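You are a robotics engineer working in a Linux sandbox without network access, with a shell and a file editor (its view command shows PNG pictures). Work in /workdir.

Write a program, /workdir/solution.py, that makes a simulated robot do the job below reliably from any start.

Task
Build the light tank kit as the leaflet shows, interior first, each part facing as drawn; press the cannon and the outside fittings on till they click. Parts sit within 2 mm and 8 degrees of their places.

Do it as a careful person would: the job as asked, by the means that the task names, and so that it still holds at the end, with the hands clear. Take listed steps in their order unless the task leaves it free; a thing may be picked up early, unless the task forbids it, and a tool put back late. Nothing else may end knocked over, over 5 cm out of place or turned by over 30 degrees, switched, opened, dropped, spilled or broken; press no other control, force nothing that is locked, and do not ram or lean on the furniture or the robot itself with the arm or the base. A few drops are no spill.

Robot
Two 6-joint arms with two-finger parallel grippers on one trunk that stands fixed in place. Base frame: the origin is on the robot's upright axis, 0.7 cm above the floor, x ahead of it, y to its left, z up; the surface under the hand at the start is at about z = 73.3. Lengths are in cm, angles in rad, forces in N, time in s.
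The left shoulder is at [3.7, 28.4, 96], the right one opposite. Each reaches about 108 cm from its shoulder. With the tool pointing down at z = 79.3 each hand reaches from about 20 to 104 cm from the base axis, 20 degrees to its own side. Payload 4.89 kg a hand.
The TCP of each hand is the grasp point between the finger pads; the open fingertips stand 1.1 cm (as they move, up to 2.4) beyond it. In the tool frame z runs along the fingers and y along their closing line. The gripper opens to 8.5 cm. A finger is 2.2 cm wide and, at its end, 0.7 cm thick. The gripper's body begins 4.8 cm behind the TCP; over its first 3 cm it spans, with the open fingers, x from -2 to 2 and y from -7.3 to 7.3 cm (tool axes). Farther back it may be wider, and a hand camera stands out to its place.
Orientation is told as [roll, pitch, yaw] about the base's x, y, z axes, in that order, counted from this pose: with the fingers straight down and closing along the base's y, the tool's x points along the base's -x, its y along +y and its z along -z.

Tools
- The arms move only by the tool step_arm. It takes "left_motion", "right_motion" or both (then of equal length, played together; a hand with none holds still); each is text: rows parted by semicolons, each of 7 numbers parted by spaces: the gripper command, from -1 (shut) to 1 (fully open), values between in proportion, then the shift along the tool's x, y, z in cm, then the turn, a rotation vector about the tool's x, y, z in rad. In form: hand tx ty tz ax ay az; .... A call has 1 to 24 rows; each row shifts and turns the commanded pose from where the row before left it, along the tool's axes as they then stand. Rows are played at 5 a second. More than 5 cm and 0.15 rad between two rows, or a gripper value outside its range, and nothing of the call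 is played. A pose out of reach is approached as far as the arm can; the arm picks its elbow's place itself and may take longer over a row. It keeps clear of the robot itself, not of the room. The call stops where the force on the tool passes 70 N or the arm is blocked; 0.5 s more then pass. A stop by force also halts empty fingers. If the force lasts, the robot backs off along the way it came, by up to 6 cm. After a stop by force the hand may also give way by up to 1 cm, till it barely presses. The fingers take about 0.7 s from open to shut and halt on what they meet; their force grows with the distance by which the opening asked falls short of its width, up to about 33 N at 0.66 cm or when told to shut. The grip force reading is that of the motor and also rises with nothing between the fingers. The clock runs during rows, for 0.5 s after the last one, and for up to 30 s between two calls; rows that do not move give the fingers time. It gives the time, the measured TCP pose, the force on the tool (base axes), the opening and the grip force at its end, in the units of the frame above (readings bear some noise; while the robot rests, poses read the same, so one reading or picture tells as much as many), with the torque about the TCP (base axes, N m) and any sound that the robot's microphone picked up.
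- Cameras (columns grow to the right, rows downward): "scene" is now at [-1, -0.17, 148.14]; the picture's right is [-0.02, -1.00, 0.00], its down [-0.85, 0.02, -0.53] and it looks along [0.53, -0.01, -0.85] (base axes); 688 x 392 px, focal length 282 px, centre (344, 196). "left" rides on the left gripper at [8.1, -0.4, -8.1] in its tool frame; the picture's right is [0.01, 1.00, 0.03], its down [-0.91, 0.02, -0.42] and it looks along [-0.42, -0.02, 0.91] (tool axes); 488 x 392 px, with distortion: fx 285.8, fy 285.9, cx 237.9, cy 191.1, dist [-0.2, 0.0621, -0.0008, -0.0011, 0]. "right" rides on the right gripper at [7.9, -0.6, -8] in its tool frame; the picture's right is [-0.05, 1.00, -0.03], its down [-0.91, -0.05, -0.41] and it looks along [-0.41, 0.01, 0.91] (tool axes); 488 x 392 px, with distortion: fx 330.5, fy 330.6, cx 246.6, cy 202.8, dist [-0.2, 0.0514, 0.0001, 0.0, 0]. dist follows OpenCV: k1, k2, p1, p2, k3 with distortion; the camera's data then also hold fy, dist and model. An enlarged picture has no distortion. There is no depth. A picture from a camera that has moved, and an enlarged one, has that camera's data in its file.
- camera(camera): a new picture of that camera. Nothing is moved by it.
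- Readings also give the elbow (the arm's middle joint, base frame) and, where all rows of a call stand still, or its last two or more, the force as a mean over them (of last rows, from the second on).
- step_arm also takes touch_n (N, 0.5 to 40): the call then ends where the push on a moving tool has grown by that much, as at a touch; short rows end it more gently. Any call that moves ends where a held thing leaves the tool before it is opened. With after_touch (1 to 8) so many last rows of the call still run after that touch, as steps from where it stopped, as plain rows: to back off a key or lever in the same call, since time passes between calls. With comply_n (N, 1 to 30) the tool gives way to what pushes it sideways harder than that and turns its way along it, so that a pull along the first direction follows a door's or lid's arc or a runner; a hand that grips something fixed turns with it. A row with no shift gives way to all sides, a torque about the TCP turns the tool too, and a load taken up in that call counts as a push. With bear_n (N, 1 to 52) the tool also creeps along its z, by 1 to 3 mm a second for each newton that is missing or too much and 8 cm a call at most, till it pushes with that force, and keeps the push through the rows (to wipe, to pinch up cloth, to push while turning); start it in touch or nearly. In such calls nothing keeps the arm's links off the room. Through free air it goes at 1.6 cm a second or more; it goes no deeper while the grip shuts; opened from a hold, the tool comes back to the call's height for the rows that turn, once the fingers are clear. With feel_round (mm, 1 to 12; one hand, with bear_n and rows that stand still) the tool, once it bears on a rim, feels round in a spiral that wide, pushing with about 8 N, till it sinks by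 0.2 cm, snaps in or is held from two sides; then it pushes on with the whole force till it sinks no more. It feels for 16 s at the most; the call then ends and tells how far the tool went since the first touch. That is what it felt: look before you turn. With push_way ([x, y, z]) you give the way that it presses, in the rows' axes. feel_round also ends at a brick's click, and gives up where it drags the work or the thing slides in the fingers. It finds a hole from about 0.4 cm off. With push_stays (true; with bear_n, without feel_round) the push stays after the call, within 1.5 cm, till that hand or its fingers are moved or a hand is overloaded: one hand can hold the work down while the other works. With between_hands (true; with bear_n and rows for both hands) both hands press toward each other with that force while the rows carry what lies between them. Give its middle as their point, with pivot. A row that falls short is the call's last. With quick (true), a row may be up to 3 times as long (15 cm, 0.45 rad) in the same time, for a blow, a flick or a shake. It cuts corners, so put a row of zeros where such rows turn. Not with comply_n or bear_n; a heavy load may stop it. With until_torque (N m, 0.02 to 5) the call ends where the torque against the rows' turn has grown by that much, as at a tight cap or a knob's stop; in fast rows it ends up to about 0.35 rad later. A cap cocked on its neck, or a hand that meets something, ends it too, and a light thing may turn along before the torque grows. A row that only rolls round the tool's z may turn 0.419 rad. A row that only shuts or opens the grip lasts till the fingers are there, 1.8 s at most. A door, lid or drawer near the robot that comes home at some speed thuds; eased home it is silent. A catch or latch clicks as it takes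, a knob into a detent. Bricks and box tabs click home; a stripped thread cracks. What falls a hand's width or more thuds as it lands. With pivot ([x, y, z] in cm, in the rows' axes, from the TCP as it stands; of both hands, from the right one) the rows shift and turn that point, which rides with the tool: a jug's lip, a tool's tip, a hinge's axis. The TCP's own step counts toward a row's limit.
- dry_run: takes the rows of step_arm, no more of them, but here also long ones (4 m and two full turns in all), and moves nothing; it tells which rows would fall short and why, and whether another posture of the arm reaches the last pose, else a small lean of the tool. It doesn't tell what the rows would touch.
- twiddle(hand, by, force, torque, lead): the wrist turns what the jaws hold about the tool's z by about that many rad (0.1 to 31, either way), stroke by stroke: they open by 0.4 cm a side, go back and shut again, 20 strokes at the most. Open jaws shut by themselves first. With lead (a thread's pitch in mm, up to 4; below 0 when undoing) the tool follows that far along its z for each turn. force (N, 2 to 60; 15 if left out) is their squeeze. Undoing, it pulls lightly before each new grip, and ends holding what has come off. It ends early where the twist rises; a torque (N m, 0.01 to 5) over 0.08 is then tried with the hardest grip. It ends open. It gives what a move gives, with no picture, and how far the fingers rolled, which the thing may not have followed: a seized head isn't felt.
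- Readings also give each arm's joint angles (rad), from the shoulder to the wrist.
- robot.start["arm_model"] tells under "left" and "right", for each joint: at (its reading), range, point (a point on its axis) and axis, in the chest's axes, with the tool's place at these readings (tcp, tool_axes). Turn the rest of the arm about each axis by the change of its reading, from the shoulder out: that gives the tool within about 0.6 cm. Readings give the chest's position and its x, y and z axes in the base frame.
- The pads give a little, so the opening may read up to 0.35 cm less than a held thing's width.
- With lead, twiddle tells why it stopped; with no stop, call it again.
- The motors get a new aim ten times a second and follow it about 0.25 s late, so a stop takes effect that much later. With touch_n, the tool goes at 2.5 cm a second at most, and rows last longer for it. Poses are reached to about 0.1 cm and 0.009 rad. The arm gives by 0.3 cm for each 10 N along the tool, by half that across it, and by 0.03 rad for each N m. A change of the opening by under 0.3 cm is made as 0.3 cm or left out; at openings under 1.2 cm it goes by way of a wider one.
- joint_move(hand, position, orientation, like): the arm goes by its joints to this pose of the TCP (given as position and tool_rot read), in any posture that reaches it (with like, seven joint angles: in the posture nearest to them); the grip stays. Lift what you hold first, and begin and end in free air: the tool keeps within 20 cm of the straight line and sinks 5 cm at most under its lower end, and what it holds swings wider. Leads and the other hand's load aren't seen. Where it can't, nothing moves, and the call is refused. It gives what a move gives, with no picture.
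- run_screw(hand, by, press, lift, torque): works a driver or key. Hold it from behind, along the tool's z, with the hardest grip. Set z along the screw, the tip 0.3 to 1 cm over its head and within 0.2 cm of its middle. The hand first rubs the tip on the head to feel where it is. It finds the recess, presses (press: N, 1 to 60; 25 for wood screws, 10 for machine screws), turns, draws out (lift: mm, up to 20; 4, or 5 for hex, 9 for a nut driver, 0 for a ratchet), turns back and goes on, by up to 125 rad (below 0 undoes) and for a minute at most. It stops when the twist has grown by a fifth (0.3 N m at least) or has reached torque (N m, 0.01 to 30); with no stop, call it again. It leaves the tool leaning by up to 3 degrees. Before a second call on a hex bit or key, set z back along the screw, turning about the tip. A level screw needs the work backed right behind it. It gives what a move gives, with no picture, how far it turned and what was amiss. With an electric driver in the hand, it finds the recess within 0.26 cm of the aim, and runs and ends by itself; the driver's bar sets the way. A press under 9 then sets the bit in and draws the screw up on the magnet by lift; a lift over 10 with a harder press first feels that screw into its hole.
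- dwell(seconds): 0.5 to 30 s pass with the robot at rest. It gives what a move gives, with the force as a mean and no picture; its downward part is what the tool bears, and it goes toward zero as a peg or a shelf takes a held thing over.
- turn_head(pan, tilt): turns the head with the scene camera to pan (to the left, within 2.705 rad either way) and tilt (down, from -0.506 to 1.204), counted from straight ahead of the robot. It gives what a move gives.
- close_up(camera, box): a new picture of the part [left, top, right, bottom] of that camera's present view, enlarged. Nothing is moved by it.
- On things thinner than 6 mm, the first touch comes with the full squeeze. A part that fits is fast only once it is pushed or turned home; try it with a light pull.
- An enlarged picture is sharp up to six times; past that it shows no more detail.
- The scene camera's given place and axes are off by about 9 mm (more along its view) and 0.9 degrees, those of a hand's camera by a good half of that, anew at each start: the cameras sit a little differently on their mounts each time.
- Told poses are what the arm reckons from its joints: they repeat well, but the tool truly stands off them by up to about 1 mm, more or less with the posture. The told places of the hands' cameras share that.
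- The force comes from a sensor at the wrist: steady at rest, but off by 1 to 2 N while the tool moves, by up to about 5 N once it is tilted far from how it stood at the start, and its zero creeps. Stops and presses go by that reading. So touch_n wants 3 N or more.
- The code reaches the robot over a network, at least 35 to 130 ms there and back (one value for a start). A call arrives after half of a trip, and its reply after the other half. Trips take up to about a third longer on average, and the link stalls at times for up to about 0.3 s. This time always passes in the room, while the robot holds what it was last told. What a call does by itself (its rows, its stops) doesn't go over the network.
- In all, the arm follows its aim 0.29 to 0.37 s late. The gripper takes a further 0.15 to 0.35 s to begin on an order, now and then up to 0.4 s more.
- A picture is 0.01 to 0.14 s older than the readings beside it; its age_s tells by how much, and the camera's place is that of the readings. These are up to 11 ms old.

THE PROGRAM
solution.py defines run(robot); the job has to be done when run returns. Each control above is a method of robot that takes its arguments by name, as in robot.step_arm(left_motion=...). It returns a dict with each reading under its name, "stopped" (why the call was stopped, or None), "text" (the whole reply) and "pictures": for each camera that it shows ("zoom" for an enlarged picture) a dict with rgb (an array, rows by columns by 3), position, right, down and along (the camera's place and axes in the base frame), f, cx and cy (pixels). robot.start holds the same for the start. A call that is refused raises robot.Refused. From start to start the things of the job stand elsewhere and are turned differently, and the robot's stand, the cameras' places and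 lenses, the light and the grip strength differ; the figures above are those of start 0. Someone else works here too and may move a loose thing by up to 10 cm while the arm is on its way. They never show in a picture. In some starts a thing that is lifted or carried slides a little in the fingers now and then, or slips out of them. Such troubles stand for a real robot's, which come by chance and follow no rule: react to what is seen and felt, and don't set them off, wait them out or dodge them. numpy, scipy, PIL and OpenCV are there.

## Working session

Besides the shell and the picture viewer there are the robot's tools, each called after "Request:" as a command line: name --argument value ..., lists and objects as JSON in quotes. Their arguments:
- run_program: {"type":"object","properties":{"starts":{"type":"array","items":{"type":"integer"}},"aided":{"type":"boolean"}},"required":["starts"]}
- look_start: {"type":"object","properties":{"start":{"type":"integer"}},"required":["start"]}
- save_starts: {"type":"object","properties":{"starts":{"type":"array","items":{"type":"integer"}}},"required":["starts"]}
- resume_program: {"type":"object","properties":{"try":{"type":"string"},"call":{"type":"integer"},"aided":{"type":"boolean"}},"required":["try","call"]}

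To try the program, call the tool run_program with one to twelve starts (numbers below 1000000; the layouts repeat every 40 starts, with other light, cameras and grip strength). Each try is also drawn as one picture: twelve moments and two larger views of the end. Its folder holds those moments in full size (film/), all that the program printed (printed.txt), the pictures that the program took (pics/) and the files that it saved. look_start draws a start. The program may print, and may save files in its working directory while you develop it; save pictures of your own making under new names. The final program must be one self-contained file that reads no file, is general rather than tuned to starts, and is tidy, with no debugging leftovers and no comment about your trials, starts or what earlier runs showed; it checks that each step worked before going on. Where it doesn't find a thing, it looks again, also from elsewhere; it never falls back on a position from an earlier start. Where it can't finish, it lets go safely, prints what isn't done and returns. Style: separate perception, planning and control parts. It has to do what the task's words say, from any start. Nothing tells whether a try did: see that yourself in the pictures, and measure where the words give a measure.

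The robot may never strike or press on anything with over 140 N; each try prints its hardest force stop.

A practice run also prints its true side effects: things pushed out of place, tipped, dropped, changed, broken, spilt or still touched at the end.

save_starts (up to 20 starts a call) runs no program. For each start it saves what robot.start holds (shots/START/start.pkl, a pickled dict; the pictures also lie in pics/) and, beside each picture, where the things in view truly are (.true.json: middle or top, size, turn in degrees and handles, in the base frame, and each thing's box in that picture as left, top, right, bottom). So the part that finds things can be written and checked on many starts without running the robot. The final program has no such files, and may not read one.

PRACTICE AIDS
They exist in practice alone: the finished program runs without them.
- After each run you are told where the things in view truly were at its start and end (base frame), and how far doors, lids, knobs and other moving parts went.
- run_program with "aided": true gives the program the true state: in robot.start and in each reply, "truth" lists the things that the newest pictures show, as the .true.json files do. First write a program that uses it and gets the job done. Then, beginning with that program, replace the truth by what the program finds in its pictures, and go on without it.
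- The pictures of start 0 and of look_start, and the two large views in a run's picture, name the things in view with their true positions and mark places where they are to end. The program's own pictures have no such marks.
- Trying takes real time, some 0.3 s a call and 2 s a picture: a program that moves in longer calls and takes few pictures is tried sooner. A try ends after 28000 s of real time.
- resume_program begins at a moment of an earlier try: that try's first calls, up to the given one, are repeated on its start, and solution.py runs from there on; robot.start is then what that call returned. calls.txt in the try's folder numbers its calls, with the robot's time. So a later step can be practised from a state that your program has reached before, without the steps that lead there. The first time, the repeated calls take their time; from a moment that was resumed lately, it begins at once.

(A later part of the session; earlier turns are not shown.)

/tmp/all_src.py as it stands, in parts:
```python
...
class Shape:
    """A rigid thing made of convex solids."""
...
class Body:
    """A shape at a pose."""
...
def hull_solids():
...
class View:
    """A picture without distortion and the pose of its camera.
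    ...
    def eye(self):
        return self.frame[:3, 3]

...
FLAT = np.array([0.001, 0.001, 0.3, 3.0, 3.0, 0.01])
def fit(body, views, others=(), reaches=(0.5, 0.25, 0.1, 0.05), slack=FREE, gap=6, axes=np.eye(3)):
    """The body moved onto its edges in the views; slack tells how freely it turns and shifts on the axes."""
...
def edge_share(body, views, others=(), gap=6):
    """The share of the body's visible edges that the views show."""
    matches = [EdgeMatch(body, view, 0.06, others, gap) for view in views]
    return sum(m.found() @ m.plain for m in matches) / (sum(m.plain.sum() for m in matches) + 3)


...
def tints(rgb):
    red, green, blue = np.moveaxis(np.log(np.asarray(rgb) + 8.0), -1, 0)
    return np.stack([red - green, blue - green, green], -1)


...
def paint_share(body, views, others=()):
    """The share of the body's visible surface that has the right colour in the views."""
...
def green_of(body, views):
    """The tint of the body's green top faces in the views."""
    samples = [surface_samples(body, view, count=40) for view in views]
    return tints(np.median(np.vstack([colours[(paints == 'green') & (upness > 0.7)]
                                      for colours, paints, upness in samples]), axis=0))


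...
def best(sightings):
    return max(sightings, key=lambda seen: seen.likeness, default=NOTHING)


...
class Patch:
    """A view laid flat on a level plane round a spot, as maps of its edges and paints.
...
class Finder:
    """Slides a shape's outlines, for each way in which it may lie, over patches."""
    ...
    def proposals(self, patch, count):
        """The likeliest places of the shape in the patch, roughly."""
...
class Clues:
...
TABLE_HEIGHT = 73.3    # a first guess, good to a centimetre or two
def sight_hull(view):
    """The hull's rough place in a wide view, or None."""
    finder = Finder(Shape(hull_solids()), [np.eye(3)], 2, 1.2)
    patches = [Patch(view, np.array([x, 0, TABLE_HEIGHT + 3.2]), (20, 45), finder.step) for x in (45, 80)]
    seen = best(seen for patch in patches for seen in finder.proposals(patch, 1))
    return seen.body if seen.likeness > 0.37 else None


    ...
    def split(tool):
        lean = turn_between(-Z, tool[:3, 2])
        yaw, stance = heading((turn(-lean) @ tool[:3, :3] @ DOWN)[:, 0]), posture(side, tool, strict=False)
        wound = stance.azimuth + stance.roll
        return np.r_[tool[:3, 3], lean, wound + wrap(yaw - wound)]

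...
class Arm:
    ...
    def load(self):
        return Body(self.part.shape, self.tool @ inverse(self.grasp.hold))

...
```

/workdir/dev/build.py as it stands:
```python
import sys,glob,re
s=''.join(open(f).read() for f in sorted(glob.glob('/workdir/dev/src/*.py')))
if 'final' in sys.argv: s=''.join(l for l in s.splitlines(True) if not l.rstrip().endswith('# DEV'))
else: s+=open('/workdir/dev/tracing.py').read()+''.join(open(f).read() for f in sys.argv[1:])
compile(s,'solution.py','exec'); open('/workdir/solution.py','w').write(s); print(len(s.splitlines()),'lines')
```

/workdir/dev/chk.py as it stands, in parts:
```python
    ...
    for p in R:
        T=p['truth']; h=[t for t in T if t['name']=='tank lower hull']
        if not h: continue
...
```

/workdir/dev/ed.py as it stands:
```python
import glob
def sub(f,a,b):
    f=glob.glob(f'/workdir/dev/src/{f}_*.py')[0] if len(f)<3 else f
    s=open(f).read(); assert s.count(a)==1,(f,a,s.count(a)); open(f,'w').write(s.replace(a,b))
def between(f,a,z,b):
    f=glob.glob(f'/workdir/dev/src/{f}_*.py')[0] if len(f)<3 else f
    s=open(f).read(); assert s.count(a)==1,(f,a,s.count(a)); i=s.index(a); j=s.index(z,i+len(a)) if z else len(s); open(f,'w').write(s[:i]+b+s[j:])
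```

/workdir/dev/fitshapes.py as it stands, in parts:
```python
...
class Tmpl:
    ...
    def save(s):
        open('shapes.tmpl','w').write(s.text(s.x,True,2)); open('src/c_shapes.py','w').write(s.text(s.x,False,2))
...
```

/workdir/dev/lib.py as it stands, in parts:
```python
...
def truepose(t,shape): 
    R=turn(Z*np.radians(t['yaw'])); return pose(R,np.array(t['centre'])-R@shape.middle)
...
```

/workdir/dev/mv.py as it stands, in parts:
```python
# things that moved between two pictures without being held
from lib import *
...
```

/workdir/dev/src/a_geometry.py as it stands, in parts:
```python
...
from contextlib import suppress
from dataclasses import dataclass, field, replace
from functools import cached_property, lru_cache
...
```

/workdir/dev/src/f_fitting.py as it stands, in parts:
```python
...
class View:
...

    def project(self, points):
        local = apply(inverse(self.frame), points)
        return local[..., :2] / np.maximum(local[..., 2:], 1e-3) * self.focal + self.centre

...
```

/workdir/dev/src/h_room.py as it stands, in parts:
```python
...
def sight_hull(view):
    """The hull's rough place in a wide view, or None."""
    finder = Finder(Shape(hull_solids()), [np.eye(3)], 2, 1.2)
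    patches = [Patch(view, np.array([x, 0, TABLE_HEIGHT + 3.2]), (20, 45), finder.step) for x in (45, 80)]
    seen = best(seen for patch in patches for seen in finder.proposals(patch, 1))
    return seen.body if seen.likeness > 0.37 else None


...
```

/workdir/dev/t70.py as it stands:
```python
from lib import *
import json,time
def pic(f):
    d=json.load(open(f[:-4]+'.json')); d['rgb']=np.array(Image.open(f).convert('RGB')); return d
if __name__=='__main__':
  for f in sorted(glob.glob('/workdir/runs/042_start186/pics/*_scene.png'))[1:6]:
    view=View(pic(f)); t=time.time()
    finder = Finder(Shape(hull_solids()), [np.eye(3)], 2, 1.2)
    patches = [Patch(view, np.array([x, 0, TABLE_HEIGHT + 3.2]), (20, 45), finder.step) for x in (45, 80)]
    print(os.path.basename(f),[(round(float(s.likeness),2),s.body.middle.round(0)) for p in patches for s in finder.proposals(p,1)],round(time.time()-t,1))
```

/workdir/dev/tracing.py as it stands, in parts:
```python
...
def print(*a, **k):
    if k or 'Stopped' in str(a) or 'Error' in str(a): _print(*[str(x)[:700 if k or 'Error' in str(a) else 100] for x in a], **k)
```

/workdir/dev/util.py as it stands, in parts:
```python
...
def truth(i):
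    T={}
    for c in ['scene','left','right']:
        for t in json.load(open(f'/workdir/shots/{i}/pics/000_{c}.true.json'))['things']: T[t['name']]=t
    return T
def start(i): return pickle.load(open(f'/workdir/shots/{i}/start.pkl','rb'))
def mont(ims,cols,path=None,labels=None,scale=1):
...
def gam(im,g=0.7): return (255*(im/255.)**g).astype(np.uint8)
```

```bash
cd /workdir/dev && cat > t71.py <<'EOF'
from t70 import *
sh=Shape(hull_solids())
print('default',tints([100,103,68]))
for f in sorted(glob.glob('/workdir/runs/042_start186/pics/*_scene.png'))[1:4]:
    view=View(pic(f))
    b=Body(sh,truepose(dict(yaw=-88,centre=[41.2,-4.5,77.9]),sh))
    b=fit(b,[view],(),(2,1.5,1,.6),FLAT)
    g=green_of(b,[view]); p0=paint_share(b,[view]); view.green=g
    print(os.path.basename(f),'green',g,'paint default',round(p0,2),'paint own',round(paint_share(b,[view]),2),'edges',round(edge_share(b,[view]),2),b.middle)
G=[]
for st in range(40):
    view=View(start(st)['pictures']['scene']); t=truth(st)['tank lower hull']
    b=fit(Body(sh,truepose(t,sh)),[view],(),(2,1.5,1,.6),FLAT); G.append(green_of(b,[view]))
G=np.array(G); print(G.mean(0),G.std(0),G.min(0),G.max(0),np.corrcoef(G.T))
EOF
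python t71.py
```

```text
default [-0.027 -0.379  4.71 ]
003_scene.png green [ 0.329 -0.511  4.718] paint default 0.31 paint own 0.81 edges 0.52 [41.705 -6.025 77.902]
005_scene.png green [ 0.323 -0.52   4.731] paint default 0.33 paint own 0.82 edges 0.52 [42.033 -6.394 77.902]
007_scene.png green [ 0.321 -0.52   4.731] paint default 0.3 paint own 0.77 edges 0.48 [41.907 -4.337 77.903]
[ 0.038 -0.349  4.767] [0.083 0.04  0.149] [-0.082 -0.423  4.069] [ 0.387 -0.275  5.017] [[ 1.     0.041 -0.673]
 [ 0.041  1.    -0.09 ]
 [-0.673 -0.09   1.   ]]
```

Request:
save_starts --starts '[1000,1001,1002,1003,1004,1005,1006,1007,1008,1009,1010,1011,1012,1013,1014,1015,1016,1017,1018,186]'

```text
shots/1000: start.pkl, pics/000_scene.true.json, pics/000_right.true.json, pics/000_left.true.json
shots/1001: start.pkl, pics/000_scene.true.json, pics/000_right.true.json, pics/000_left.true.json
shots/1002: start.pkl, pics/000_scene.true.json, pics/000_right.true.json, pics/000_left.true.json
shots/1003: start.pkl, pics/000_scene.true.json, pics/000_right.true.json, pics/000_left.true.json
shots/1004: start.pkl, pics/000_scene.true.json, pics/000_right.true.json, pics/000_left.true.json
shots/1005: start.pkl, pics/000_scene.true.json, pics/000_right.true.json, pics/000_left.true.json
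shots/1006: start.pkl, pics/000_scene.true.json, pics/000_right.true.json, pics/000_left.true.json
shots/1007: start.pkl, pics/000_scene.true.json, pics/000_right.true.json, pics/000_left.true.json
shots/1008: start.pkl, pics/000_scene.true.json, pics/000_right.true.json, pics/000_left.true.json
shots/1009: start.pkl, pics/000_scene.true.json, pics/000_right.true.json, pics/000_left.true.json
shots/1010: start.pkl, pics/000_scene.true.json, pics/000_right.true.json, pics/000_left.true.json
shots/1011: start.pkl, pics/000_scene.true.json, pics/000_right.true.json, pics/000_left.true.json
shots/1012: start.pkl, pics/000_scene.true.json, pics/000_right.true.json, pics/000_left.true.json
shots/1013: start.pkl, pics/000_scene.true.json, pics/000_right.true.json, pics/000_left.true.json
shots/1014: start.pkl, pics/000_scene.true.json, pics/000_right.true.json, pics/000_left.true.json
shots/1015: start.pkl, pics/000_scene.true.json, pics/000_right.true.json, pics/000_left.true.json
shots/1016: start.pkl, pics/000_scene.true.json, pics/000_right.true.json, pics/000_left.true.json
shots/1017: start.pkl, pics/000_scene.true.json, pics/000_right.true.json, pics/000_left.true.json
shots/1018: start.pkl, pics/000_scene.true.json, pics/000_right.true.json, pics/000_left.true.json
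shots/186: start.pkl, pics/000_scene.true.json, pics/000_right.true.json, pics/000_left.true.json
```

Request:
save_starts --starts '[1019,1020,1021,1022,1023,1024,1025,1026,1027,1028,1029,1030,1031,1032,1033,1034,1035,1036,1037,1038]'

```text
shots/1019: start.pkl, pics/000_scene.true.json, pics/000_right.true.json, pics/000_left.true.json
shots/1020: start.pkl, pics/000_scene.true.json, pics/000_right.true.json, pics/000_left.true.json
shots/1021: start.pkl, pics/000_scene.true.json, pics/000_right.true.json, pics/000_left.true.json
shots/1022: start.pkl, pics/000_scene.true.json, pics/000_right.true.json, pics/000_left.true.json
shots/1023: start.pkl, pics/000_scene.true.json, pics/000_right.true.json, pics/000_left.true.json
shots/1024: start.pkl, pics/000_scene.true.json, pics/000_right.true.json, pics/000_left.true.json
shots/1025: start.pkl, pics/000_scene.true.json, pics/000_right.true.json, pics/000_left.true.json
shots/1026: start.pkl, pics/000_scene.true.json, pics/000_right.true.json, pics/000_left.true.json
shots/1027: start.pkl, pics/000_scene.true.json, pics/000_right.true.json, pics/000_left.true.json
shots/1028: start.pkl, pics/000_scene.true.json, pics/000_right.true.json, pics/000_left.true.json
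shots/1029: start.pkl, pics/000_scene.true.json, pics/000_right.true.json, pics/000_left.true.json
shots/1030: start.pkl, pics/000_scene.true.json, pics/000_right.true.json, pics/000_left.true.json
shots/1031: start.pkl, pics/000_scene.true.json, pics/000_right.true.json, pics/000_left.true.json
shots/1032: start.pkl, pics/000_scene.true.json, pics/000_right.true.json, pics/000_left.true.json
shots/1033: start.pkl, pics/000_scene.true.json, pics/000_right.true.json, pics/000_left.true.json
shots/1034: start.pkl, pics/000_scene.true.json, pics/000_right.true.json, pics/000_left.true.json
shots/1035: start.pkl, pics/000_scene.true.json, pics/000_right.true.json, pics/000_left.true.json
shots/1036: start.pkl, pics/000_scene.true.json, pics/000_right.true.json, pics/000_left.true.json
shots/1037: start.pkl, pics/000_scene.true.json, pics/000_right.true.json, pics/000_left.true.json
shots/1038: start.pkl, pics/000_scene.true.json, pics/000_right.true.json, pics/000_left.true.json
```

Request:
save_starts --starts '[1039,1040,1041,1042,1043,1044,1045,1046,1047,1048,1049,1050,1051,1052,1053,1054,1055,1056,1057,1058]'

```text
shots/1039: start.pkl, pics/000_scene.true.json, pics/000_right.true.json, pics/000_left.true.json
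shots/1040: start.pkl, pics/000_scene.true.json, pics/000_right.true.json, pics/000_left.true.json
shots/1041: start.pkl, pics/000_scene.true.json, pics/000_right.true.json, pics/000_left.true.json
shots/1042: start.pkl, pics/000_scene.true.json, pics/000_right.true.json, pics/000_left.true.json
shots/1043: start.pkl, pics/000_scene.true.json, pics/000_right.true.json, pics/000_left.true.json
shots/1044: start.pkl, pics/000_scene.true.json, pics/000_right.true.json, pics/000_left.true.json
shots/1045: start.pkl, pics/000_scene.true.json, pics/000_right.true.json, pics/000_left.true.json
shots/1046: start.pkl, pics/000_scene.true.json, pics/000_right.true.json, pics/000_left.true.json
shots/1047: start.pkl, pics/000_scene.true.json, pics/000_right.true.json, pics/000_left.true.json
shots/1048: start.pkl, pics/000_scene.true.json, pics/000_right.true.json, pics/000_left.true.json
shots/1049: start.pkl, pics/000_scene.true.json, pics/000_right.true.json, pics/000_left.true.json
shots/1050: start.pkl, pics/000_scene.true.json, pics/000_right.true.json, pics/000_left.true.json
shots/1051: start.pkl, pics/000_scene.true.json, pics/000_right.true.json, pics/000_left.true.json
shots/1052: start.pkl, pics/000_scene.true.json, pics/000_right.true.json, pics/000_left.true.json
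shots/1053: start.pkl, pics/000_scene.true.json, pics/000_right.true.json, pics/000_left.true.json
shots/1054: start.pkl, pics/000_scene.true.json, pics/000_right.true.json, pics/000_left.true.json
shots/1055: start.pkl, pics/000_scene.true.json, pics/000_right.true.json, pics/000_left.true.json
shots/1056: start.pkl, pics/000_scene.true.json, pics/000_right.true.json, pics/000_left.true.json
shots/1057: start.pkl, pics/000_scene.true.json, pics/000_right.true.json, pics/000_left.true.json
shots/1058: start.pkl, pics/000_scene.true.json, pics/000_right.true.json, pics/000_left.true.json
```

Request:
save_starts --starts '[1059,1060,1061,1062,1063,1064,1065,1066,1067,1068,1069,1070,1071,1072,1073,1074,1075,1076,1077,1078]'

```text
shots/1059: start.pkl, pics/000_scene.true.json, pics/000_right.true.json, pics/000_left.true.json
shots/1060: start.pkl, pics/000_scene.true.json, pics/000_right.true.json, pics/000_left.true.json
shots/1061: start.pkl, pics/000_scene.true.json, pics/000_right.true.json, pics/000_left.true.json
shots/1062: start.pkl, pics/000_scene.true.json, pics/000_right.true.json, pics/000_left.true.json
shots/1063: start.pkl, pics/000_scene.true.json, pics/000_right.true.json, pics/000_left.true.json
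shots/1064: start.pkl, pics/000_scene.true.json, pics/000_right.true.json, pics/000_left.true.json
shots/1065: start.pkl, pics/000_scene.true.json, pics/000_right.true.json, pics/000_left.true.json
shots/1066: start.pkl, pics/000_scene.true.json, pics/000_right.true.json, pics/000_left.true.json
shots/1067: start.pkl, pics/000_scene.true.json, pics/000_right.true.json, pics/000_left.true.json
shots/1068: start.pkl, pics/000_scene.true.json, pics/000_right.true.json, pics/000_left.true.json
shots/1069: start.pkl, pics/000_scene.true.json, pics/000_right.true.json, pics/000_left.true.json
shots/1070: start.pkl, pics/000_scene.true.json, pics/000_right.true.json, pics/000_left.true.json
shots/1071: start.pkl, pics/000_scene.true.json, pics/000_right.true.json, pics/000_left.true.json
shots/1072: start.pkl, pics/000_scene.true.json, pics/000_right.true.json, pics/000_left.true.json
shots/1073: start.pkl, pics/000_scene.true.json, pics/000_right.true.json, pics/000_left.true.json
shots/1074: start.pkl, pics/000_scene.true.json, pics/000_right.true.json, pics/000_left.true.json
shots/1075: start.pkl, pics/000_scene.true.json, pics/000_right.true.json, pics/000_left.true.json
shots/1076: start.pkl, pics/000_scene.true.json, pics/000_right.true.json, pics/000_left.true.json
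shots/1077: start.pkl, pics/000_scene.true.json, pics/000_right.true.json, pics/000_left.true.json
shots/1078: start.pkl, pics/000_scene.true.json, pics/000_right.true.json, pics/000_left.true.json
```

```bash
cd /workdir/dev; cat > t72.py <<'EOF'
from t70 import *
sh=Shape(hull_solids())
STS=sorted(int(x) for x in os.listdir('/workdir/shots'))
if __name__=='__main__':
  rows=[]
  for st in STS:
    view=View(start(st)['pictures']['scene']); t=truth(st).get('tank lower hull')
    if not t: print(st,'no hull'); continue
    b=fit(Body(sh,truepose(t,sh)),[view],(),(2,1.5,1,.6),FLAT); g=green_of(b,[view])
    finder = Finder(sh, [np.eye(3)], 2, 1.2)
    seen=best(s for x in (45,80) for s in finder.proposals(Patch(view, np.array([x, 0, TABLE_HEIGHT + 3.2]), (20, 45), finder.step),1))
    px=view.tones.reshape(-1,3); lum=px.min(1); w=tints(np.median(px[lum>np.quantile(lum,.99)],axis=0))
    rows.append([st,*g,*w,seen.likeness,np.linalg.norm((seen.body.middle-t['centre'])[:2]),edge_share(b,[view])])
  R=np.array(rows); np.save('t72.npy',R)
  print(R[np.argsort(R[:,7])][:22]); print(R[:,1:7].mean(0),R[:,1:7].std(0)); ok=R[:,9]>.35; print(R[ok,1:4].min(0),R[ok,1:4].max(0),(R[ok,1:4]-R[ok,4:7]).mean(0),(R[ok,1:4]-R[ok,4:7]).std(0))
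EOF
time python t72.py
```

```text
[[ 186.       0.322   -0.518    4.728    0.155   -0.262    5.415    0.226    1.616    0.581]
 [1036.       0.465   -0.186    4.623    0.034   -0.059    5.53     0.407    1.81     0.438]
 [1076.       0.023   -0.32     4.815    0.036   -0.081    5.493    0.421    4.217    0.641]
 [  36.       0.049   -0.312    4.756    0.065   -0.034    5.395    0.439    0.896    0.622]
 [1071.       0.429   -0.225    4.628    0.006   -0.091    5.555    0.446    0.932    0.615]
 [1033.       0.061   -0.361    4.746    0.06    -0.118    5.492    0.456    1.605    0.511]
 [   2.       0.387   -0.35     4.069    0.089   -0.085    4.952    0.461    0.936    0.534]
 [1073.       0.083   -0.353    4.753    0.103   -0.05     5.441    0.467    1.408    0.657]
 [1049.       0.414   -0.14     4.65     0.101   -0.007    5.433    0.469    2.368    0.585]
 [1050.       0.045   -0.362    4.742    0.051   -0.078    5.475    0.471    5.207    0.402]
 [1016.       0.048   -0.318    4.739    0.068   -0.09     5.492    0.478    2.791    0.529]
 [1009.       0.499   -0.129    4.525    0.08    -0.058    5.436    0.479    2.415    0.61 ]
 [   9.      -0.031   -0.281    4.924    0.013   -0.027    5.466    0.479    0.684    0.752]
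 [1031.       0.08    -0.324    5.019    0.002   -0.041    5.567    0.482    3.229    0.655]
 [1026.       0.023   -0.364    4.658    0.066   -0.06     5.412    0.483    0.872    0.506]
 [1053.       0.051   -0.267    4.482   -0.035   -0.062    5.425    0.484    3.212    0.38 ]
 [  13.       0.053   -0.366    4.862    0.069   -0.096    5.434    0.485    2.036    0.699]
 [1003.      -0.013   -0.268    4.748    0.005   -0.052    5.474    0.487    0.518    0.667]
 [  31.       0.09    -0.31     4.832    0.029   -0.029    5.52     0.487    3.233    0.652]
 [1021.       0.11    -0.377    4.784    0.11    -0.088    5.429    0.488    1.401    0.636]
 [1013.      -0.01    -0.311    4.945   -0.012   -0.039    5.504    0.502    3.278    0.649]
 [1065.       0.05    -0.352    4.861    0.032   -0.089    5.462    0.502    1.215    0.791]]
[ 0.056 -0.336  4.738  0.035 -0.062  5.451] [0.109 0.061 0.163 0.042 0.042 0.086]
[-0.082 -0.518  4.069] [ 0.499 -0.129  5.08 ] [ 0.02  -0.275 -0.712] [0.102 0.053 0.146]
real	0m28.970s
user	0m27.678s
sys	0m1.104s
```

```bash
cd /workdir/dev && cat > t73.py <<'EOF'
from t72 import *
import copy
rows=[]
for st in STS:
    view=View(start(st)['pictures']['scene']); t=truth(st).get('tank lower hull')
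    finder = Finder(sh, [np.eye(3)], 2, 1.2); r=[st]; fal=[]; err=[]
    for w in (-1,0,1,2):
        v=copy.copy(view); v.tones=view.tones*np.exp(w*np.float32([-.15,0,.12]))
        P=[Patch(v, np.array([x, 0, TABLE_HEIGHT + 3.2]), (20, 45), finder.step) for x in (45,80)]
        seen=best(s for p in P for s in finder.proposals(p,1)); r.append(seen.likeness); err.append(np.linalg.norm((seen.body.middle-t['centre'])[:2]))
        for p in P: p.open&=np.linalg.norm(p.places[...,:2]-t['centre'][:2],axis=-1)>12
        fal.append(best(s for p in P for s in finder.proposals(p,1)).likeness)
    rows.append(r+[max(r[1:]),err[int(np.argmax(r[1:]))]]+fal)
R=np.array(rows); print(R[np.argsort(R[:,5])][:8]); print('max err',R[:,6].max(),'false max',R[:,7:].max(0)); print(R[np.argsort(-R[:,7:].max(1))][:6]); print(np.bincount(R[:,1:5].argmax(1)))
EOF
time python t73.py
```

```text
[[1036.       0.268    0.407    0.413    0.279    0.413    1.81     0.24     0.296    0.282    0.239]
 [1076.       0.357    0.421    0.365    0.209    0.421    4.217    0.245    0.28     0.256    0.203]
 [  36.       0.355    0.439    0.419    0.263    0.439    0.896    0.268    0.311    0.268    0.254]
 [1071.       0.301    0.446    0.447    0.299    0.447    0.932    0.216    0.257    0.296    0.274]
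 [1033.       0.377    0.456    0.44     0.278    0.456    1.605    0.269    0.312    0.268    0.153]
 [   2.       0.356    0.461    0.458    0.329    0.461    0.936    0.224    0.266    0.265    0.287]
 [1049.       0.362    0.469    0.413    0.234    0.469    2.368    0.23     0.253    0.241    0.202]
 [1050.       0.375    0.471    0.445    0.27     0.471    5.207    0.25     0.307    0.274    0.219]]
max err 7.540589850783532 false max [0.378 0.397 0.328 0.358]
[[1066.       0.437    0.525    0.525    0.353    0.525    2.06     0.364    0.397    0.321    0.169]
 [  26.       0.433    0.525    0.506    0.296    0.525    1.133    0.354    0.395    0.314    0.143]
 [  18.       0.554    0.57     0.453    0.216    0.57     1.798    0.378    0.378    0.219    0.115]
 [  34.       0.51     0.573    0.478    0.23     0.573    1.565    0.334    0.376    0.29     0.158]
 [1059.       0.409    0.537    0.521    0.325    0.537    4.334    0.281    0.376    0.322    0.172]
 [1058.       0.56     0.644    0.571    0.319    0.644    1.602    0.331    0.37     0.249    0.134]]
[  2 104  13   1]
real	0m50.987s
user	0m49.885s
sys	0m1.106s
```

```bash
cd /workdir/dev && python - <<'EOF'
from util import *
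d='/workdir/runs/041_start151/pics/'
f=sorted(glob.glob(d+'*_zoom.png'),key=lambda x:int(os.path.basename(x).split('_')[0]))
c=[l.split() for l in open('/workdir/runs/041_start151/calls.txt')]
print(' '.join(f"{l[0]}{l[3][0]}" for l in c[255:500] if l[3]!='step_arm'))
EOF
```

```text
260c 262c 271c 272c 273c 274c 275c 276c 277c 278c 279c 282c 284c 287c 289c 292c 297c 299c 308c 309c 310c 311c 312c 313c 314c 315c 316c 319c 321c 324c 326c 329c 334c 336c 346c 347c 348c 349c 350c 351c 352c 353c 354c 357c 359c 362c 364c 367c 372c 374c 383c 384c 385c 386c 387c 388c 389c 390c 391c 394c 396c 399c 401c 404c 409c 411c 415c 419c 421c 423c 425c 427c 432c 434c 438c 441c 443c 447c 452c 454c 466c 470c 472c 474c 479c 481c 492c 495c 497c 499c
```

```bash
cd /workdir/dev && cat > e24.py <<'EOF'
from ed import *
sub('h', '''    """The hull's rough place in a wide view, or None."""
    finder = Finder(Shape(hull_solids()), [np.eye(3)], 2, 1.2)
    patches = [Patch(view, np.array([x, 0, TABLE_HEIGHT + 3.2]), (20, 45), finder.step) for x in (45, 80)]
''', '''    """The hull's rough place in a wide view, in cold or warm light, or None."""
    finder = Finder(Shape(hull_solids()), [np.eye(3)], 2, 1.2)
    patches = [Patch(view.cooled(steps), np.array([x, 0, TABLE_HEIGHT + 3.2]), (20, 45), finder.step)
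               for steps in (-1, 0, 1, 2) for x in (45, 80)]
''')
sub('f', '''    def project(self, points):
''', '''    def cooled(self, steps):
        """The view as it would be in a light that is some steps colder."""
        view = copy(self)
        view.tones = self.tones * np.exp(steps * np.float32([-0.15, 0, 0.12]))
        return view

    def project(self, points):
''')
sub('a', '''from dataclasses import''', '''from copy import copy
from dataclasses import''')
EOF
python e24.py && python lint.py && python - <<'EOF'
from t70 import *
for f in sorted(glob.glob('/workdir/runs/042_start186/pics/*_scene.png'))[1:5]:
    v=View(pic(f)); h=sight_hull(v); print(h and (h.middle, green_of(h,[v])))
for c in ('left','right'):
    v=View(start(186)['pictures'][c]); px=v.tones.reshape(-1,3); lum=px.min(1); print(c,tints(np.median(px[lum>np.quantile(lum,.99)],axis=0)))
d='/workdir/runs/041_start151/pics/'
ns=[299,336,374,411]
mont([gam(np.array(Image.open(d+f'{n}_zoom.png').convert('RGB'))) for n in [262]+ns+[421]],3,'v/a.png',[262]+ns+[421],0.8)
EOF
```

```text
undefined set() blank3 0 2675
(array([42.77 , -4.881, 76.5  ]), array([ 0.344, -0.501,  4.705], dtype=float32))
(array([42.571, -5.988, 76.5  ]), array([ 0.321, -0.52 ,  4.727], dtype=float32))
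(array([43.355, -4.666, 76.5  ]), array([ 0.332, -0.518,  4.731], dtype=float32))
(array([43.019, -4.987, 76.5  ]), array([ 0.339, -0.509,  4.707], dtype=float32))
left [ 0.1   -0.059  5.372]
right [ 0.03  -0.165  5.539]Traceback (most recent call last):
  File "<stdin>", line 8, in <module>
    fp = builtins.open(filename, "rb")
FileNotFoundError: [Errno 2] No such file or directory: '/workdir/runs/041_start151/pics/262_zoom.png'
```

View /workdir/dev/v/a.png

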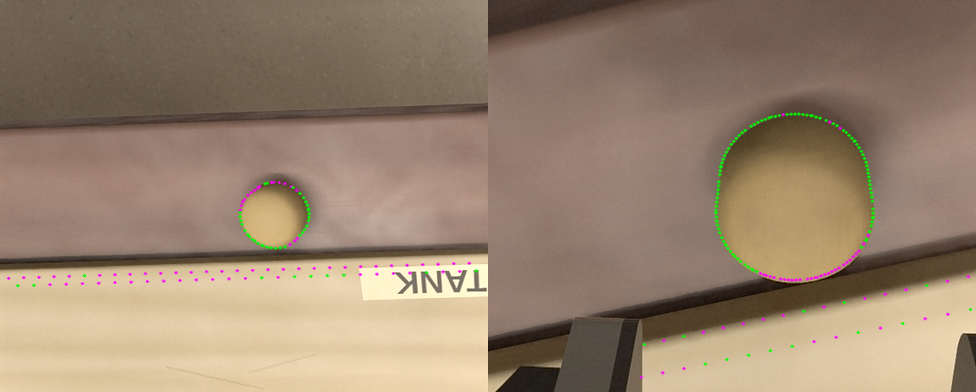

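```bash
cd /workdir/dev && cat > t74.py <<'EOF'
from util import *
import sys
def callpics(run):
    d=f'/workdir/runs/{run}/'
    f=[x for x in sorted(glob.glob(d+'pics/*.png'),key=lambda x:int(os.path.basename(x).split('_')[0])) if not os.path.basename(x).startswith('000')]
    c=[int(l.split()[0]) for l in open(d+'calls.txt') if l.split()[3] in('camera','close_up')]
    assert len(f)==len(c),(len(f),len(c))
    return dict(zip(c,f))
if __name__=='__main__':
    P=callpics(sys.argv[1]); ns=[int(x) for x in sys.argv[2:]]
    mont([gam(np.array(Image.open(P[n]).convert('RGB'))) for n in ns],3,'v/b.png',ns,0.85)
EOF
python t74.py 041_start151 260 262 299 336 374 411
```

```text
(no output)
```

View /workdir/dev/v/b.png

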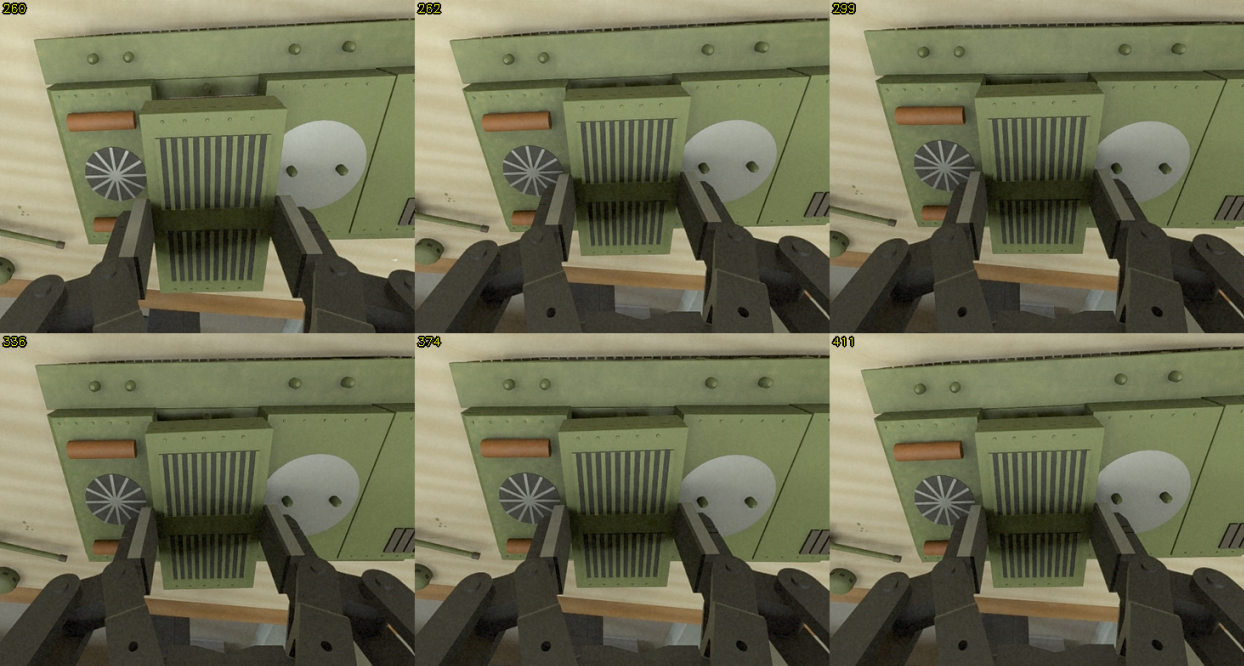

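```bash
cd /workdir/dev && python - <<'EOF'
import numpy as np
np.set_printoptions(suppress=True,precision=3,linewidth=170)
R=np.load('t72.npy'); R=R[R[:,0]>=1000]
w=R[:,4]-R[:,5]
print('warm',R[np.argsort(-w)[:3]][:,[0,4,5,6]]); print('cold',R[np.argsort(w)[:3]][:,[0,4,5,6]]); print('dark',R[np.argsort(R[:,3])[:3]][:,[0,3,6]]); print('bright',R[np.argsort(-R[:,3])[:3]][:,[0,3,6]])
EOF
python build.py; cat src/j_grasping.py | sed -n 1,200p
```

```text
warm [[1062.       0.093   -0.133    5.384]
 [1022.       0.1     -0.101    5.395]
 [1021.       0.11    -0.088    5.429]]
cold [[1029.      -0.023    0.017    5.473]
 [1054.      -0.025   -0.011    5.521]
 [1070.      -0.094   -0.086    5.527]]
dark [[1028.       4.15     5.454]
 [1061.       4.246    5.478]
 [1070.       4.322    5.527]]
bright [[1014.       5.08     5.557]
 [1031.       5.019    5.567]
 [1075.       4.959    5.415]]
2757 lines
# ======================================================================================
# Planning: grasps and carries
# ======================================================================================

@dataclass(eq=False)
class Grasp:
    hold: np.ndarray    # the tool's pose in the part's frame
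    width: float
    cost: float = 0.0


Carry = namedtuple('Carry', 'cost part side grasp opening goal fall seats')
Drag = namedtuple('Drag', 'part side tool way')
RELEASE = 0.4    # how much the fingers open to let go


@lru_cache
def grasp_families(shape, symmetry):
    """Grasps across the shape's outer faces, in lists of one tool rotation each, the best first."""
    spins = [turn(Z * angle) for angle in np.linspace(0, 2 * np.pi, max(symmetry, 4), endpoint=False)]
    spins += [turn(X * side * np.pi / 2) for side in SIDES]
    families = [grasps_on(shape.firm, spin @ DOWN @ turn(Y * pitch * np.pi / 12))
                for spin in spins for pitch in range(24)]
    return [family for family in families if family]


@lru_cache
def feature_families(shape):
    """Grasps across what stands out from the shape, such as a deck's rails."""
    return [family for solid in shape.firm.solids for family in grasp_families(Shape([solid]), 4)
            if family[0].width < np.ptp(shape.firm.points @ family[0].hold[:3, 1]) - 0.5]


def grasps_on(shape, rotation):
    """Grasps of one tool rotation, rated by the patches of the shape that the two pads touch."""
    local = shape.points @ rotation
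    low, high = local.min(0), local.max(0)
    width = high[1] - low[1]
    if width > WIDEST - 1.2:
        return []
    spots = grid(np.arange(low[0] + 0.03, high[0], 0.1), np.arange(low[2] + 0.01, high[2], 0.05))
    faces = [spots.reshape(-1, 2) @ [X, Z] + Y * y for y in (low[1] + 0.06, high[1] - 0.06)]
    faces = [face[shape.distance(face @ rotation.T, 0.01) < 0] for face in faces]
    if not all(map(len, faces)):
        return []
    grasps = []
    for aside in (0, -0.3, 0.3, -0.6, 0.6, -0.9, 0.9, -1.3, 1.3, -2.0, 2.0, -3.0, 3.0):
        x = min(faces, key=len)[:, 0].mean() + aside
        strips = [face[np.abs(face[:, 0] - x) < 1.1] for face in faces]
        if not all(len(strip) and np.ptp(strip[:, 0]) > 0.25 for strip in strips):
            continue
        for bite in (0.39, 0.55, 0.7, 0.85, 1.05, 1.3, 1.6, 2.0):
            tip = max(strip[:, 2].min() for strip in strips) + bite
            patches = [strip[strip[:, 2] < tip] for strip in strips]
            one, other = (patch.mean(0) for patch in patches)
            if tip < high[2] and np.linalg.norm((one - other)[::2]) < 0.2 * width:
                area, lever = min(map(len, patches)) * 0.1 * 0.05, np.linalg.norm((rotation @ (one + other) / 2)[:2])
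                pinch = pose(rotation, rotation @ [x, (low[1] + high[1]) / 2, tip - bite / 2])
                cost = 0.5 / area + 0.25 / bite + 0.6 * lever + 0.3 * abs(aside)
                grasps.append(Grasp(pinch @ shift(Z * (bite / 2 - fingertip(width))), width, cost))
    return sorted(grasps, key=lambda grasp: grasp.cost)


class CarryPlanner:
    """Finds ways to take one part from where it lies to its seat, or to a better place.

    A side and a grasp are given for a part that is held already. A start of None leaves the
    taking out of the plan. A part that is hemmed in may be fetched out by one of its features,
    and in a daring plan with next to no room for the fingers.
    """

    def __init__(self, part, world, hindrances, side=None, grasp=None, hemmed_in=False, daring=False):
        self.part, self.world, self.hindrances = part, world, hindrances
        self.daring, self.margin = daring, 0.02 if daring else 0.14
        self.features = feature_families(part.shape) if hemmed_in else []
        self.sides = [side] if side else list(OUTWARD)
        self.things = [world.table, world.board, *world.things(without=part)]
        self.obstacles = {side: [*world.obstacles(without=part), *hindrances[side]] for side in OUTWARD}
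        self.families = [[grasp]] if grasp else grasp_families(part.shape, part.kind.symmetry)
        self.seats, self.rests = world.seatings(part), stable_turns(part.shape)
        self.strain, self.taking, self.stands = map(lru_cache(None), (self._strain, self._taking, self._stands))
        self.dead_ends = set()

    def _has_room(self, body):
        """Whether the part can stand so, clear of other things and of the board's edge."""
        ground = self.world.ground(body.points + 0.8 * unit(body.points - body.middle))
        return (gap(body.skeleton, self.world.things(without=self.part), 1.0) >= 1.0
                and np.abs(ground - body.bottom).max() < BOARD_THICKNESS / 2
                and not is_overhung(body, self.world.tank, 1.0))

    def _stands(self, face, place):
        """The part on one of its faces at a place, in those headings in which there is room for it."""
        return list(filter(self._has_room, laid_at(self.part.shape, self.rests[face], place)))

    def _strain(self, side, body, grasp):
        return strain(side, body.pose @ grasp.hold, [body, *self.obstacles[side]]) if body else 0.0

    def _taking(self, start, grasp):
        """The cost of getting the fingers round the part, and the opening for that."""
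        if not start:
            return 0.0, None
        tool = start.pose @ grasp.hold
        doubt = 1.5 * sum(grasp_likeness(tool, failed) for failed in self.world.misgrips)
        if tip_height(start, grasp) < 0.1 or doubt > 2.2 and not self.daring \
                or self.features and finger_gap(tool, grasp.width + 0.4, grasp.width + 1.1, [start]) < 0.1:
            return np.inf, None
        for spare, cost in ((1.1, 0.0), (0.6, 0.8)):
            room = finger_gap(tool, grasp.width, grasp.width + spare, self.things)
            if room > self.margin and can_approach(tool, grasp.width + spare, self.world.tank, 0.3 + 2 * self.margin):
                return doubt + cost + 3 * (0.35 - room), grasp.width + spare
        return np.inf, None

    def _leaving(self, goal, grasp, pressed):
        """The cost of letting go, and how far the part then has to fall."""
        opening = grasp.width + RELEASE
        for fall in (0.0,) if pressed else (0.0, 0.22, 0.45, 0.56):
            if tip_height(goal, grasp) + fall > 0:
                tool = shift(Z * fall) @ goal.pose @ grasp.hold
                room = finger_gap(tool, grasp.width, opening, self.things)
                if room > (0.12 if pressed else 0.03) and can_approach(tool, opening, self.world.tank, 0.4):
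                    return 4 * fall + 2 * (0.35 - room), fall
        return np.inf, None

    def _options(self, start, goals, seats):
        """Ways to carry as (cost without the grasp's, side, grasps, goal), the most promising first."""
        queue, families = [], self.families + self.features * (start is self.part.body and not seats)
        for family, side, goal in itertools.product(families, self.sides, goals):
            tilts = [tilt(body.pose @ family[0].hold) for body in (goal, start) if body]
            if max(tilts) < STEEPEST and not (seats and tilts[0] > 0.55):
                skew = 6 * seats * tilts[0]
                queue.append((family[0].cost + skew + 2 * np.dot(tilts, tilts), len(queue), skew, side, family, goal))
        heapq.heapify(queue)
        while queue:
            bound, number, skew, side, family, goal = heapq.heappop(queue)
            if skew is None:
                yield bound - family[0].cost, side, family, goal
            else:
                strains = self.strain(side, start, family[0])
                strains += self.strain(side, goal, family[0]) if strains < np.inf else 0
                heapq.heappush(queue, (family[0].cost + skew + strains, number, None, side, family, goal))

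    def _best(self, start, goals, seats, limit=np.inf):
        """The best carry from a start to one of the goals, if it costs less than the limit."""
        if start and not self.daring and is_overhung(start, self.world.tank, 0.1):
            return None
        carry = None
        for strains, side, family, goal in self._options(start, goals, seats):
            limit -= 0.04 * bool(carry)
            if strains + family[0].cost >= limit:
                break
            for grasp in itertools.takewhile(lambda grasp: strains + grasp.cost < limit, family):
                taking, opening = self.taking(start, grasp)
                if strains + grasp.cost + taking < limit:
                    leaving, fall = self._leaving(goal, grasp, seats and self.part.kind.clicks)
                    if strains + grasp.cost + taking + leaving < limit:
                        limit = strains + grasp.cost + taking + leaving
                        carry = Carry(limit, self.part, side, grasp, opening, goal, fall, seats)
        return carry

    @cached_property
    def ideal(self):
        return self._best(None, self.seats, True)

    def can_take(self, body):
        return bool(self._best(body, [body], False))

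    def to_seat(self, start, allowance=2.5):
        """A carry to the seat that costs at most an allowance more than the ideal one."""
        return self.ideal and self._best(start, self.seats, True, self.ideal.cost + allowance)

    def to_any_place(self):
        places = free_places(self.world, self.part, self.world.tank.middle)
        return self._best(None, [goal for face in range(len(self.rests)) for place in places[:5]
                                 for goal in self.stands(face, place)], False)

    def _staging(self, start, faces, places, onward):
        """A carry onto one of the faces at one of the places, from where the onward planner finds a way."""
        for face, place in itertools.product(faces, places):
            while carry := self._best(start, [goal for goal in self.stands(face, place)
                                              if (goal, onward) not in self.dead_ends], False):
                if onward(carry.goal):
                    return carry
                self.dead_ends.add((carry.goal, onward))
        return None

    def to_better_place(self, away_from=None):
        """A carry that stands the part where it can be taken to its seat, or a step toward that.

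        A part that can't be stood upright at once is first laid on another face, and if that
        can't be done either, it is first turned round as it lies.
        """
        body, faces = self.part.body, range(len(self.rests))
        if not self.ideal or not self.can_take(body):
            return None
        places = free_places(self.world, self.part, body.middle, away_from)
        as_it_lies = max(faces, key=lambda face: self.rests[face][2] @ body.pose[2, :3])

        def to_upright(start, count=3):
            return self._staging(start, [0], places[:count], self.to_seat)
```

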